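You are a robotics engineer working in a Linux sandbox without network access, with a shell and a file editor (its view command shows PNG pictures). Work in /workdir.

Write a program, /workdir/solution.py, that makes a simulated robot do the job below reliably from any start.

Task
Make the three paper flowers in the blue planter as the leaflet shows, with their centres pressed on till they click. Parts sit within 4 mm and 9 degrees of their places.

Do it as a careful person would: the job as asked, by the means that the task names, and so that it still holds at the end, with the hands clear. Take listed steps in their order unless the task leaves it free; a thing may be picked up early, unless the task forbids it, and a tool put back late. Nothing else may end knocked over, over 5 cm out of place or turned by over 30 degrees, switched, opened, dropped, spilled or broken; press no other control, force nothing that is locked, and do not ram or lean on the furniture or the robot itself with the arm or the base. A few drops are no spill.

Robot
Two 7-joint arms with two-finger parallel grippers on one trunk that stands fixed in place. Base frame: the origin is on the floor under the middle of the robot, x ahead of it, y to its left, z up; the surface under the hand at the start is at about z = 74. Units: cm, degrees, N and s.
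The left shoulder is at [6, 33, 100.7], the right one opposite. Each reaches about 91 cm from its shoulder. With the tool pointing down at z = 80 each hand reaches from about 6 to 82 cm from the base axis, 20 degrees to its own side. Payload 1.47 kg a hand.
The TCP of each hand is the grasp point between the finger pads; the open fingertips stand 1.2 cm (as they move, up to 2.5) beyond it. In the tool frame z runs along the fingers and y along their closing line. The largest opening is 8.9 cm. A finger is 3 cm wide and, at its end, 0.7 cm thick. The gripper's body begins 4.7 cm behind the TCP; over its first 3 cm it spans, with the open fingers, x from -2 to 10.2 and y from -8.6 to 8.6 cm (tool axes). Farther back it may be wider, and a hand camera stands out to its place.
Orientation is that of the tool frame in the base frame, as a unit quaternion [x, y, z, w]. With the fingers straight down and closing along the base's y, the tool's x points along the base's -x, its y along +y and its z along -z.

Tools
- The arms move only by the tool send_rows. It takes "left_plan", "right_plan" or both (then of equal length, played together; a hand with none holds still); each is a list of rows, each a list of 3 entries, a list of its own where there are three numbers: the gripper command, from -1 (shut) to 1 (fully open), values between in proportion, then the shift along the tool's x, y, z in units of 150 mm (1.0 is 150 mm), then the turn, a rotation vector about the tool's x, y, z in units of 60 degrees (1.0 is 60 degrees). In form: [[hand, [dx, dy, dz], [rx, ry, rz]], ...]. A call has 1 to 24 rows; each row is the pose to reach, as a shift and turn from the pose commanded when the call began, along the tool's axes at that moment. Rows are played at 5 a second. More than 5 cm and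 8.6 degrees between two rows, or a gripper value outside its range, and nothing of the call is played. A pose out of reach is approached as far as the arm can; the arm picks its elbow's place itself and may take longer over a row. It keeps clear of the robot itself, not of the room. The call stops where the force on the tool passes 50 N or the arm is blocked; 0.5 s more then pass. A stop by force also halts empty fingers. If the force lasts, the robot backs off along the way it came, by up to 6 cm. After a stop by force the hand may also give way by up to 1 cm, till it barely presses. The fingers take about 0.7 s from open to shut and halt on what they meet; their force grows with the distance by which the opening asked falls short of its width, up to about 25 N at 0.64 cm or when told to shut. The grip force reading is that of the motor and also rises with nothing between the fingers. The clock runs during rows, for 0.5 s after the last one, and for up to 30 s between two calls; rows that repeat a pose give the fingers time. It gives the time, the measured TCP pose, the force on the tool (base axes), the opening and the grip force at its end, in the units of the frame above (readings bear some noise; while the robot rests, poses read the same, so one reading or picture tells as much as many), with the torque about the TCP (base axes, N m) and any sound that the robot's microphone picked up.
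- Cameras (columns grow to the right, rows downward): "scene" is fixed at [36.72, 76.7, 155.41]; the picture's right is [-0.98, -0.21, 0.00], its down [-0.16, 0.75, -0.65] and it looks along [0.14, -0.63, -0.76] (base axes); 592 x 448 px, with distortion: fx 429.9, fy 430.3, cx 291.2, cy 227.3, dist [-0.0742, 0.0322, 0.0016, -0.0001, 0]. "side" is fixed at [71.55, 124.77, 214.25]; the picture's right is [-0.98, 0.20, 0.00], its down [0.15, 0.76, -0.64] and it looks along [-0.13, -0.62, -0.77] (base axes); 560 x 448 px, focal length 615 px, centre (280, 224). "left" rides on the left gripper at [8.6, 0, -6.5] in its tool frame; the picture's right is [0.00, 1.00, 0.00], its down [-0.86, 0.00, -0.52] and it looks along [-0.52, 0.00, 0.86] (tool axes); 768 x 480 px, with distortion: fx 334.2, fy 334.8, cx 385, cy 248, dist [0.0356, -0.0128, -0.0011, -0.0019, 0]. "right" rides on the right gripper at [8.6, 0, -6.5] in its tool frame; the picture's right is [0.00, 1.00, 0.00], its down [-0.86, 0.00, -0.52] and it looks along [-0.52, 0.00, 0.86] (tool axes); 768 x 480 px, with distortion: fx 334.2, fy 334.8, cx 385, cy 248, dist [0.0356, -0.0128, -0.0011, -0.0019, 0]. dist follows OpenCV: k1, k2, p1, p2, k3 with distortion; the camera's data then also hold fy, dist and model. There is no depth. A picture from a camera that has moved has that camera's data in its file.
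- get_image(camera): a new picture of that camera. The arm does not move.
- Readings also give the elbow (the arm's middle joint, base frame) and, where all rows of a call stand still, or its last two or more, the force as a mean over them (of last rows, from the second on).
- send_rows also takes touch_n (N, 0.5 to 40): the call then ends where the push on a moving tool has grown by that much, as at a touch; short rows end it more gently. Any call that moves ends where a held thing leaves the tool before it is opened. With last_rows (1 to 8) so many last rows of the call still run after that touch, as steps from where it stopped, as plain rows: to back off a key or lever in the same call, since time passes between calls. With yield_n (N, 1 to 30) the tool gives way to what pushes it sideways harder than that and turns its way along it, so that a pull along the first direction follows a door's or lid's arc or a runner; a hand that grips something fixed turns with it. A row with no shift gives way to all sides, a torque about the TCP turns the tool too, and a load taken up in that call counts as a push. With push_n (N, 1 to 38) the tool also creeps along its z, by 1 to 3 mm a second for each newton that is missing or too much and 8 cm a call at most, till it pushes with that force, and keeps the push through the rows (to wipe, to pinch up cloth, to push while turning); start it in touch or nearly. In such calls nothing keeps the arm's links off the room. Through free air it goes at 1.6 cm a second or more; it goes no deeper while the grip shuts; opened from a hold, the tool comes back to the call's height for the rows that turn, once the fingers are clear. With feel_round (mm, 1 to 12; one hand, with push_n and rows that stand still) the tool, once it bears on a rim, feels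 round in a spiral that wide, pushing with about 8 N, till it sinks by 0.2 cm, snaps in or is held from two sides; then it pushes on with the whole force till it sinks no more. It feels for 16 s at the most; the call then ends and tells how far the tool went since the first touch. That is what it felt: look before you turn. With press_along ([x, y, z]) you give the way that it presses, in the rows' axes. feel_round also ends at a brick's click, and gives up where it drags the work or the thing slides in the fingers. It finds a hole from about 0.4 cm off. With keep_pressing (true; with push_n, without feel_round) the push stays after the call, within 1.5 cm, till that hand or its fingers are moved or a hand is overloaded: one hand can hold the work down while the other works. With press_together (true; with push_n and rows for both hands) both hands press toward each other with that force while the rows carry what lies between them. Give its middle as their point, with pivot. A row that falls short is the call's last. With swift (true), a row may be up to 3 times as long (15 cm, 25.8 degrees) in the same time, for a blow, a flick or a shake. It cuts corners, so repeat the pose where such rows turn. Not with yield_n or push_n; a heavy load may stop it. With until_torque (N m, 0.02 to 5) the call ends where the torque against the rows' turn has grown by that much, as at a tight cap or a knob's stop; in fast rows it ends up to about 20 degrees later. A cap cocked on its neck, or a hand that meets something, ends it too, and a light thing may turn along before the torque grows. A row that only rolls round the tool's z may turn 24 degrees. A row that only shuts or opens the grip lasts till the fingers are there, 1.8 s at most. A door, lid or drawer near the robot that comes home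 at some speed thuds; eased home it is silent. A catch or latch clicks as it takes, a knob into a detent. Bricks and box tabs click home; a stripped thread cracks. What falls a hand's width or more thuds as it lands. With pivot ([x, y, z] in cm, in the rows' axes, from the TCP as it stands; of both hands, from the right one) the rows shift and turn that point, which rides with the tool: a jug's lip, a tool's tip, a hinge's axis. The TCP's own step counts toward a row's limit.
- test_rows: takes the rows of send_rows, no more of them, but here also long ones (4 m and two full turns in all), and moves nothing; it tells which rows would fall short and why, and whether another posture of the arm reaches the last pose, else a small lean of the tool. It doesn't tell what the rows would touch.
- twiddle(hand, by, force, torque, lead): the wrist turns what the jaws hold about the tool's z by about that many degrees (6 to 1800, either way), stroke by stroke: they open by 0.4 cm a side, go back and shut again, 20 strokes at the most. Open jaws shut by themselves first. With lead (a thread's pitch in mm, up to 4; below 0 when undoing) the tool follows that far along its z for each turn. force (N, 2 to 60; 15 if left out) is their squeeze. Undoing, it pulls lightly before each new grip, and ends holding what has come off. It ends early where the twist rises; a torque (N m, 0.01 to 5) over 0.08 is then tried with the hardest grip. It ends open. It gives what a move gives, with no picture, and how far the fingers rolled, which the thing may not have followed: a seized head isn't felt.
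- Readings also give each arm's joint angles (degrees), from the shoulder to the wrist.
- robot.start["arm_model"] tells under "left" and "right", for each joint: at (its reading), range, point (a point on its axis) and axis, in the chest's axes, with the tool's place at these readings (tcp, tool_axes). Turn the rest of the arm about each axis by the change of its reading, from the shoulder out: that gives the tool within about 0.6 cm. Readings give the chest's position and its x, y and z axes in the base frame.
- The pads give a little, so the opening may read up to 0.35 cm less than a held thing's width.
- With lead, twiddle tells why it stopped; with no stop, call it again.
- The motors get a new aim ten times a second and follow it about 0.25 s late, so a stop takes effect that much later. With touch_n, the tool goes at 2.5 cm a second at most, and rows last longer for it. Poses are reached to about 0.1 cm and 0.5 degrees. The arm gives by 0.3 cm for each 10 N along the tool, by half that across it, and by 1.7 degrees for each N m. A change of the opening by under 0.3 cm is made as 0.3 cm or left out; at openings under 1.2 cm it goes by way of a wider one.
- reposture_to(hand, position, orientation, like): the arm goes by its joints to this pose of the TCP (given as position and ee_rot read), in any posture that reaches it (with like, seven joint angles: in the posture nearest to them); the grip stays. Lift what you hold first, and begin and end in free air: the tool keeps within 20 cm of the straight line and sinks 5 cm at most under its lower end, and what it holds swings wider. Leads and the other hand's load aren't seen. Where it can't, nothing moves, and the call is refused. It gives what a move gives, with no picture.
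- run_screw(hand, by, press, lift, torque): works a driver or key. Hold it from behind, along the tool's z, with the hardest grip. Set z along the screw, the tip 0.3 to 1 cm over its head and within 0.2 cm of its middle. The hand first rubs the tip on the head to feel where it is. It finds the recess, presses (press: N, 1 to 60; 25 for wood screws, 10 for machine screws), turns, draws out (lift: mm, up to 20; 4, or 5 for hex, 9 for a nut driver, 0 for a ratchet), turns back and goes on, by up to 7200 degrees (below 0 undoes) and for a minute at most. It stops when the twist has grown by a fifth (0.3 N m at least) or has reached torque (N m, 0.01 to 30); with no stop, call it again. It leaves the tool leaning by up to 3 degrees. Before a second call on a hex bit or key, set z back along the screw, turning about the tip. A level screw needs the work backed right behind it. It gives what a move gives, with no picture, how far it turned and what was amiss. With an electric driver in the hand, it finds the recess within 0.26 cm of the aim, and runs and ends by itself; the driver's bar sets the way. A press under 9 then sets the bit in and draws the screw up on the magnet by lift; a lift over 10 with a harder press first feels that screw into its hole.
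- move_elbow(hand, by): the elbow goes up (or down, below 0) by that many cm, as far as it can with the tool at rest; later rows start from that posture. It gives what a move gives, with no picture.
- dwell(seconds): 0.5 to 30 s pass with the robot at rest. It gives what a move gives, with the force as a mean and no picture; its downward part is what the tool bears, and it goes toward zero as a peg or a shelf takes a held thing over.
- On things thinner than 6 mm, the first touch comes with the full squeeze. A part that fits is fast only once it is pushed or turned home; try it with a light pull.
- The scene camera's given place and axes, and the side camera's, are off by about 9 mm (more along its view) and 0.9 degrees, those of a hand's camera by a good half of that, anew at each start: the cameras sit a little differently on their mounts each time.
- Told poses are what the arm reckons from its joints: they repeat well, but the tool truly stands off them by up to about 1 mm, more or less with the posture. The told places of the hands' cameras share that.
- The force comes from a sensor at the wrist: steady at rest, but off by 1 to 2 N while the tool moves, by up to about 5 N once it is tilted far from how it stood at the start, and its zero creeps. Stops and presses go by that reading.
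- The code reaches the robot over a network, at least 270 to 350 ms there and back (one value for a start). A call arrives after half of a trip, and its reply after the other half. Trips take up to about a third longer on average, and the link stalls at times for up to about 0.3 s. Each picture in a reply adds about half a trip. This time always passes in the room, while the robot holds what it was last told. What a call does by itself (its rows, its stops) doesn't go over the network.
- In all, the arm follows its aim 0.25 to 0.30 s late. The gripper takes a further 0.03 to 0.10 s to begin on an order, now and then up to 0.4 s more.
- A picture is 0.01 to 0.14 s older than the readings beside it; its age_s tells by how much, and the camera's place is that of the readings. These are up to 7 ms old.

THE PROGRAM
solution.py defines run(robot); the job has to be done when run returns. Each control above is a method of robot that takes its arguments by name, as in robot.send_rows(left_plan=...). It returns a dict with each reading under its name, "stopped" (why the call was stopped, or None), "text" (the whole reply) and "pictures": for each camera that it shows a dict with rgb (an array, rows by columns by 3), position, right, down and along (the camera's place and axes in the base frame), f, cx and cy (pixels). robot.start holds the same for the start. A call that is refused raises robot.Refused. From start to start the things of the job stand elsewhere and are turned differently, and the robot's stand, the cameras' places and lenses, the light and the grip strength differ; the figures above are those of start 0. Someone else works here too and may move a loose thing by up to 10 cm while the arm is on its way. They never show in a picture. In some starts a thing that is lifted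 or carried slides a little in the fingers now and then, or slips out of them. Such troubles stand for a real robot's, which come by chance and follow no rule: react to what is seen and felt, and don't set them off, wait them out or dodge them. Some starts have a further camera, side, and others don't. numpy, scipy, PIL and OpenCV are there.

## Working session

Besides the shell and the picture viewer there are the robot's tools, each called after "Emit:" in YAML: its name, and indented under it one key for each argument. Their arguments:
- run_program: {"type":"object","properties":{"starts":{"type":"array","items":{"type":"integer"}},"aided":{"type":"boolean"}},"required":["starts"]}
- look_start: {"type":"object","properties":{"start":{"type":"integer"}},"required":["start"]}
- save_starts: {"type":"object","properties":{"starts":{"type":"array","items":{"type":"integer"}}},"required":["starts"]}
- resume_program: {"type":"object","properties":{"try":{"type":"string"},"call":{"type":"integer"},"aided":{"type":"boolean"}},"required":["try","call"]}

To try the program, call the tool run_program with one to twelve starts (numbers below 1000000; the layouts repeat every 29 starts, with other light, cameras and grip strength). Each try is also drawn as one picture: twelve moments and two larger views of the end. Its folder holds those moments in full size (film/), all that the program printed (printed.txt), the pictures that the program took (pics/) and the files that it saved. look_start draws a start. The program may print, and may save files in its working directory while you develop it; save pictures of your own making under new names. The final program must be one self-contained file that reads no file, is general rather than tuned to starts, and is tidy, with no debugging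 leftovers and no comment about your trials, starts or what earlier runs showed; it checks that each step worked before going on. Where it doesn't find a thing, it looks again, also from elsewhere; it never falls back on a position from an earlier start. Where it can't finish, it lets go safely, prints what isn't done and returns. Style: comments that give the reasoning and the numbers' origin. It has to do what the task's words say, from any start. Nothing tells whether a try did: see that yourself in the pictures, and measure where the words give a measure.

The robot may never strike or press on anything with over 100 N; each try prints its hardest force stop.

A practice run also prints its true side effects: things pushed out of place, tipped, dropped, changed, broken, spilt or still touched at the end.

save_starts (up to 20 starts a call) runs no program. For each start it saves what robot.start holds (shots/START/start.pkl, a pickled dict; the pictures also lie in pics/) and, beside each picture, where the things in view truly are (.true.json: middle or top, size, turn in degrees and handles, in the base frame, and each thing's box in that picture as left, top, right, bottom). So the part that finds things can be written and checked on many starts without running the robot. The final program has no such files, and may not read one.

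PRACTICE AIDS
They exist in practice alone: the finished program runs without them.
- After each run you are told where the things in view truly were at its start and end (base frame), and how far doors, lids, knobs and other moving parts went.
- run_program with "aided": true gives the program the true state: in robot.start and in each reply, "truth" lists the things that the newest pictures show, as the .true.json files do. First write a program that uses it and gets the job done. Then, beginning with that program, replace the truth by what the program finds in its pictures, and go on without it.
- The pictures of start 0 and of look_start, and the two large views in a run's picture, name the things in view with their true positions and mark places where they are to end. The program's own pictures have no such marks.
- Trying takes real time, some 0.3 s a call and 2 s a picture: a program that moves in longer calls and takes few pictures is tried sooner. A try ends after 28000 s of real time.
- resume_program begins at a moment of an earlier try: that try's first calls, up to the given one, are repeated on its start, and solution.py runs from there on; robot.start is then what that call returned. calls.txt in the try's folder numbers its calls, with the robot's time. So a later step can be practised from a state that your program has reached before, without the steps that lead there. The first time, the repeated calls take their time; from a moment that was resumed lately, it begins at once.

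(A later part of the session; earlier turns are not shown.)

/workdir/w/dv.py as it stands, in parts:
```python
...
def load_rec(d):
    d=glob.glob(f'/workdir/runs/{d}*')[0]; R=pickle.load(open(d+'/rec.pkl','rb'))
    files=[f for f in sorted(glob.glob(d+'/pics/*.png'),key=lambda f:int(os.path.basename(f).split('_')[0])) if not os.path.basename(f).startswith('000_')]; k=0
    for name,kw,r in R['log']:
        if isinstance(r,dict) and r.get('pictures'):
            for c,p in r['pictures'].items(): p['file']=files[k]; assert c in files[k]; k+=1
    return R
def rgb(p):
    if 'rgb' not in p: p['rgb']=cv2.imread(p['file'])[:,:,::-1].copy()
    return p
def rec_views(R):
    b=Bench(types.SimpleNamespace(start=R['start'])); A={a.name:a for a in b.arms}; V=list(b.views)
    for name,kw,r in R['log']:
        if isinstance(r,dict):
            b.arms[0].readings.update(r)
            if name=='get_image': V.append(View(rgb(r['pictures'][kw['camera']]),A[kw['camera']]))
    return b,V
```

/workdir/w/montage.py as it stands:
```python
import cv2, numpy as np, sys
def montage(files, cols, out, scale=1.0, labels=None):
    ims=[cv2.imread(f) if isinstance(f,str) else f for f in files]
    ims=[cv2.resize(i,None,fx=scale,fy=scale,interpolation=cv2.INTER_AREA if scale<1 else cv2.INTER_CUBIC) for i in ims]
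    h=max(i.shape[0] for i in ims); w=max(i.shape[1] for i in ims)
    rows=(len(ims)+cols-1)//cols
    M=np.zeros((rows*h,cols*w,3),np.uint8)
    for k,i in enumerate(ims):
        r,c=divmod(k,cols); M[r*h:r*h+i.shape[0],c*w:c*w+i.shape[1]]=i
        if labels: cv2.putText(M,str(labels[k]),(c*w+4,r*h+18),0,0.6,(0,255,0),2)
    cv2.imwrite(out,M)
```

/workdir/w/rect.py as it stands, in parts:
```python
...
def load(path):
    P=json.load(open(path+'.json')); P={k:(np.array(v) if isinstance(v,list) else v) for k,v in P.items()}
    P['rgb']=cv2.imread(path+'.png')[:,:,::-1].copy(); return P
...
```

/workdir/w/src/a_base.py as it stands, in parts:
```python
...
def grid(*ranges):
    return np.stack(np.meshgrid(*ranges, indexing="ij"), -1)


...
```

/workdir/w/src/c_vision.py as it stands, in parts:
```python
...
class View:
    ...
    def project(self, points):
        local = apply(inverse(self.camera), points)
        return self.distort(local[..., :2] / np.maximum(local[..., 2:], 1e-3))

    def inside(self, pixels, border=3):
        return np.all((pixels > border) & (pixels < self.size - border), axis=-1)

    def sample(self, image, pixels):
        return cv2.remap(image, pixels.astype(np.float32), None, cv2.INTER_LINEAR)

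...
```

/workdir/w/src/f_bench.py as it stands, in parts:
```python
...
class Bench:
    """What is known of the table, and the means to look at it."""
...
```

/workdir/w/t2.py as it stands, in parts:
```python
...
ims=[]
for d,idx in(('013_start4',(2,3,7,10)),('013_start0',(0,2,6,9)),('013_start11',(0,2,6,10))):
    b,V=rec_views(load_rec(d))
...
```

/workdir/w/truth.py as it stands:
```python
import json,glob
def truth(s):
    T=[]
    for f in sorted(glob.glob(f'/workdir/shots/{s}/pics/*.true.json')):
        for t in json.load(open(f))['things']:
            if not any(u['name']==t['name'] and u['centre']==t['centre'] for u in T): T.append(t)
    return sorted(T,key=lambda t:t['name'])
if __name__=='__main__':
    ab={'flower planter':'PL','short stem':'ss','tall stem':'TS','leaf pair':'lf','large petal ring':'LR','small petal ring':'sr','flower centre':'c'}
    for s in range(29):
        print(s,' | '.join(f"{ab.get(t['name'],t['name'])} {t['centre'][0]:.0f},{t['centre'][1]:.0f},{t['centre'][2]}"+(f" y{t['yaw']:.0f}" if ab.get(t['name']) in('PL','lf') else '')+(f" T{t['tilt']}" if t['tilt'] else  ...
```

View /workdir/w/m0.png

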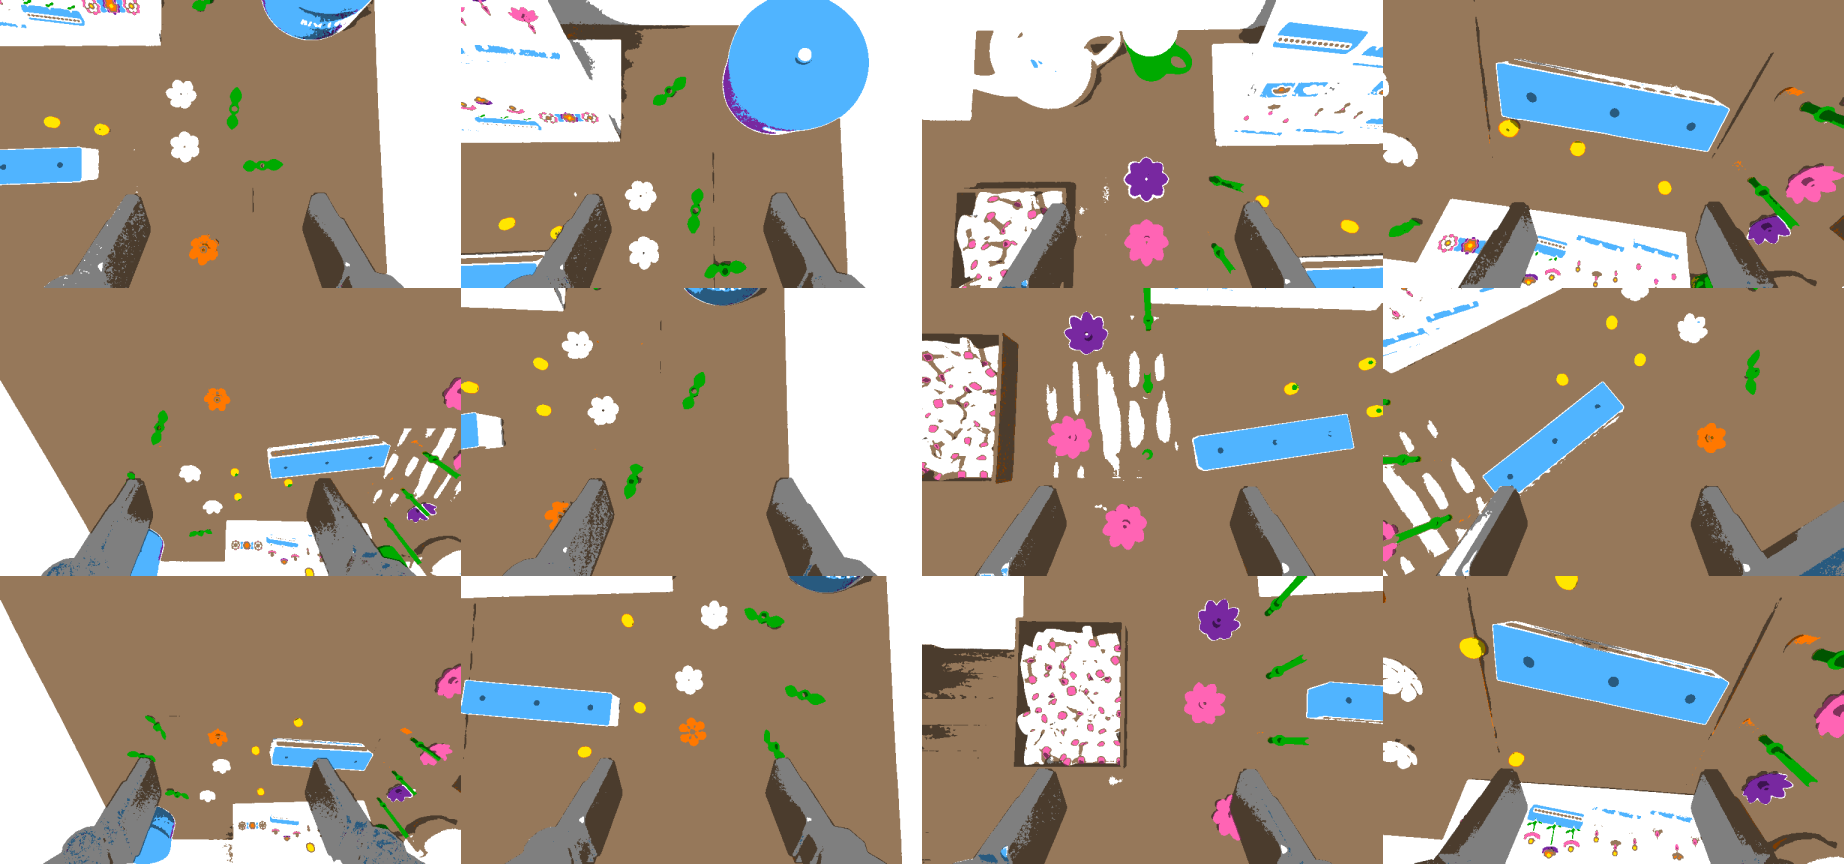

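```bash
cd /workdir/w; cat > t3.py <<'E'
exec(open('dv.py').read())
from truth import truth
b,V=rec_views(load_rec('013_start0')); v=V[6]
print(v.rgb[180,250:400:12].tolist())
for X in [(66.8,7.4,75.5),(62.5,-6.5,76.3)]:
    u=v.project(np.array(X)).astype(int); print(v.rgb[u[1],u[0]-9:u[0]+10:3].tolist())
# brightness of boards in all start pictures
out=[]
for s in range(29):
    st=pickle.load(open(f'../shots/{s}/start.pkl','rb')); b=Bench(types.SimpleNamespace(start=st)); T=truth(s); ts=[t for t in T if t['name']=='tall stem'][0]['centre']
    row=[]
    for v in b.views:
        for y in (ts[1]+5,ts[1]-48):
            p=v.project(grid(np.arange(ts[0]-22,ts[0],1.),np.arange(y-5,y+5,1.),[74.8])[:,:,0]); k=v.inside(p)&(p[...,1]<290)
            if k.sum()>60: row.append(f"{v.arm.name[0]}{'L' if y>ts[1] else 'R'}"+str(np.percentile(v.sample(v.rgb,p)[k],80,axis=0).astype(int).tolist()).replace(' ',''))
    out.append(f'{s} '+' '.join(row))
print('\n'.join(out))
E
python t3.py
```

```text
[[255, 208, 144], [254, 214, 151], [214, 165, 109], [253, 201, 136], [254, 222, 158], [255, 227, 163], [255, 216, 150], [252, 198, 129], [250, 202, 141], [217, 174, 122], [253, 207, 145], [236, 183, 121], [229, 179, 123]]
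[[255, 221, 88], [255, 227, 92], [255, 233, 98], [255, 229, 94], [255, 224, 92], [207, 146, 69], [195, 130, 79]]
[[255, 223, 88], [254, 228, 93], [255, 230, 94], [255, 227, 92]]
0 
1 rR[209,177,127] lL[206,176,129] lR[191,159,110]
2 rR[235,194,135]
3 rR[206,175,133] lL[249,223,178]
4 rL[236,202,146] rR[232,197,141] lL[210,179,130]
5 rL[217,189,138] rR[203,172,122] lL[212,171,121] lR[195,154,103]
6 rR[205,177,129] lL[217,180,138] lR[214,177,127]
7 rL[204,178,132] rR[196,167,120] lL[230,197,149] lR[215,179,129]
8 rL[255,218,164] rR[255,214,155] lL[206,174,129] lR[204,169,120]
9 rR[207,178,134] lL[237,204,158] lR[220,182,134]
10 rR[246,211,153] lL[240,210,160] lR[230,195,143]
11 lL[193,165,130] lR[186,156,117]
12 rL[237,221,172] rR[224,201,153] lL[255,229,175] lR[235,198,144]
13 rL[222,189,144] rR[207,173,127] lL[253,215,170] lR[238,197,148]
14 rL[173,157,124] rR[162,144,107] lL[215,179,136] lR[195,157,111]
15 rR[221,195,151] lL[238,214,173]
16 rL[238,208,159] rR[220,192,145] lL[236,201,154]
17 rR[202,175,129] lL[220,199,153]
18 rL[211,183,145] lL[207,179,141] lR[184,155,115]
19 rR[218,187,139] lL[237,208,158] lR[222,187,135]
20 
21 rL[246,217,159] rR[221,183,128] lL[230,196,140] lR[216,175,117]
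22 rL[195,163,120] rR[187,155,113] lL[248,214,166] lR[233,198,146]
23 lL[242,213,161] lR[235,200,145]
24 rL[249,207,148] rR[236,191,135] lL[240,198,142] lR[225,180,124]
25 rR[215,178,129] lL[211,174,126] lR[192,153,104]
26 rL[215,174,129] rR[222,179,128] lL[242,199,150] lR[214,175,122]
27 rL[208,176,139] rR[195,167,129] lL[210,180,146] lR[195,163,126]
28 rL[241,213,170] rR[211,186,145] lL[222,191,151] lR[213,180,138]
```

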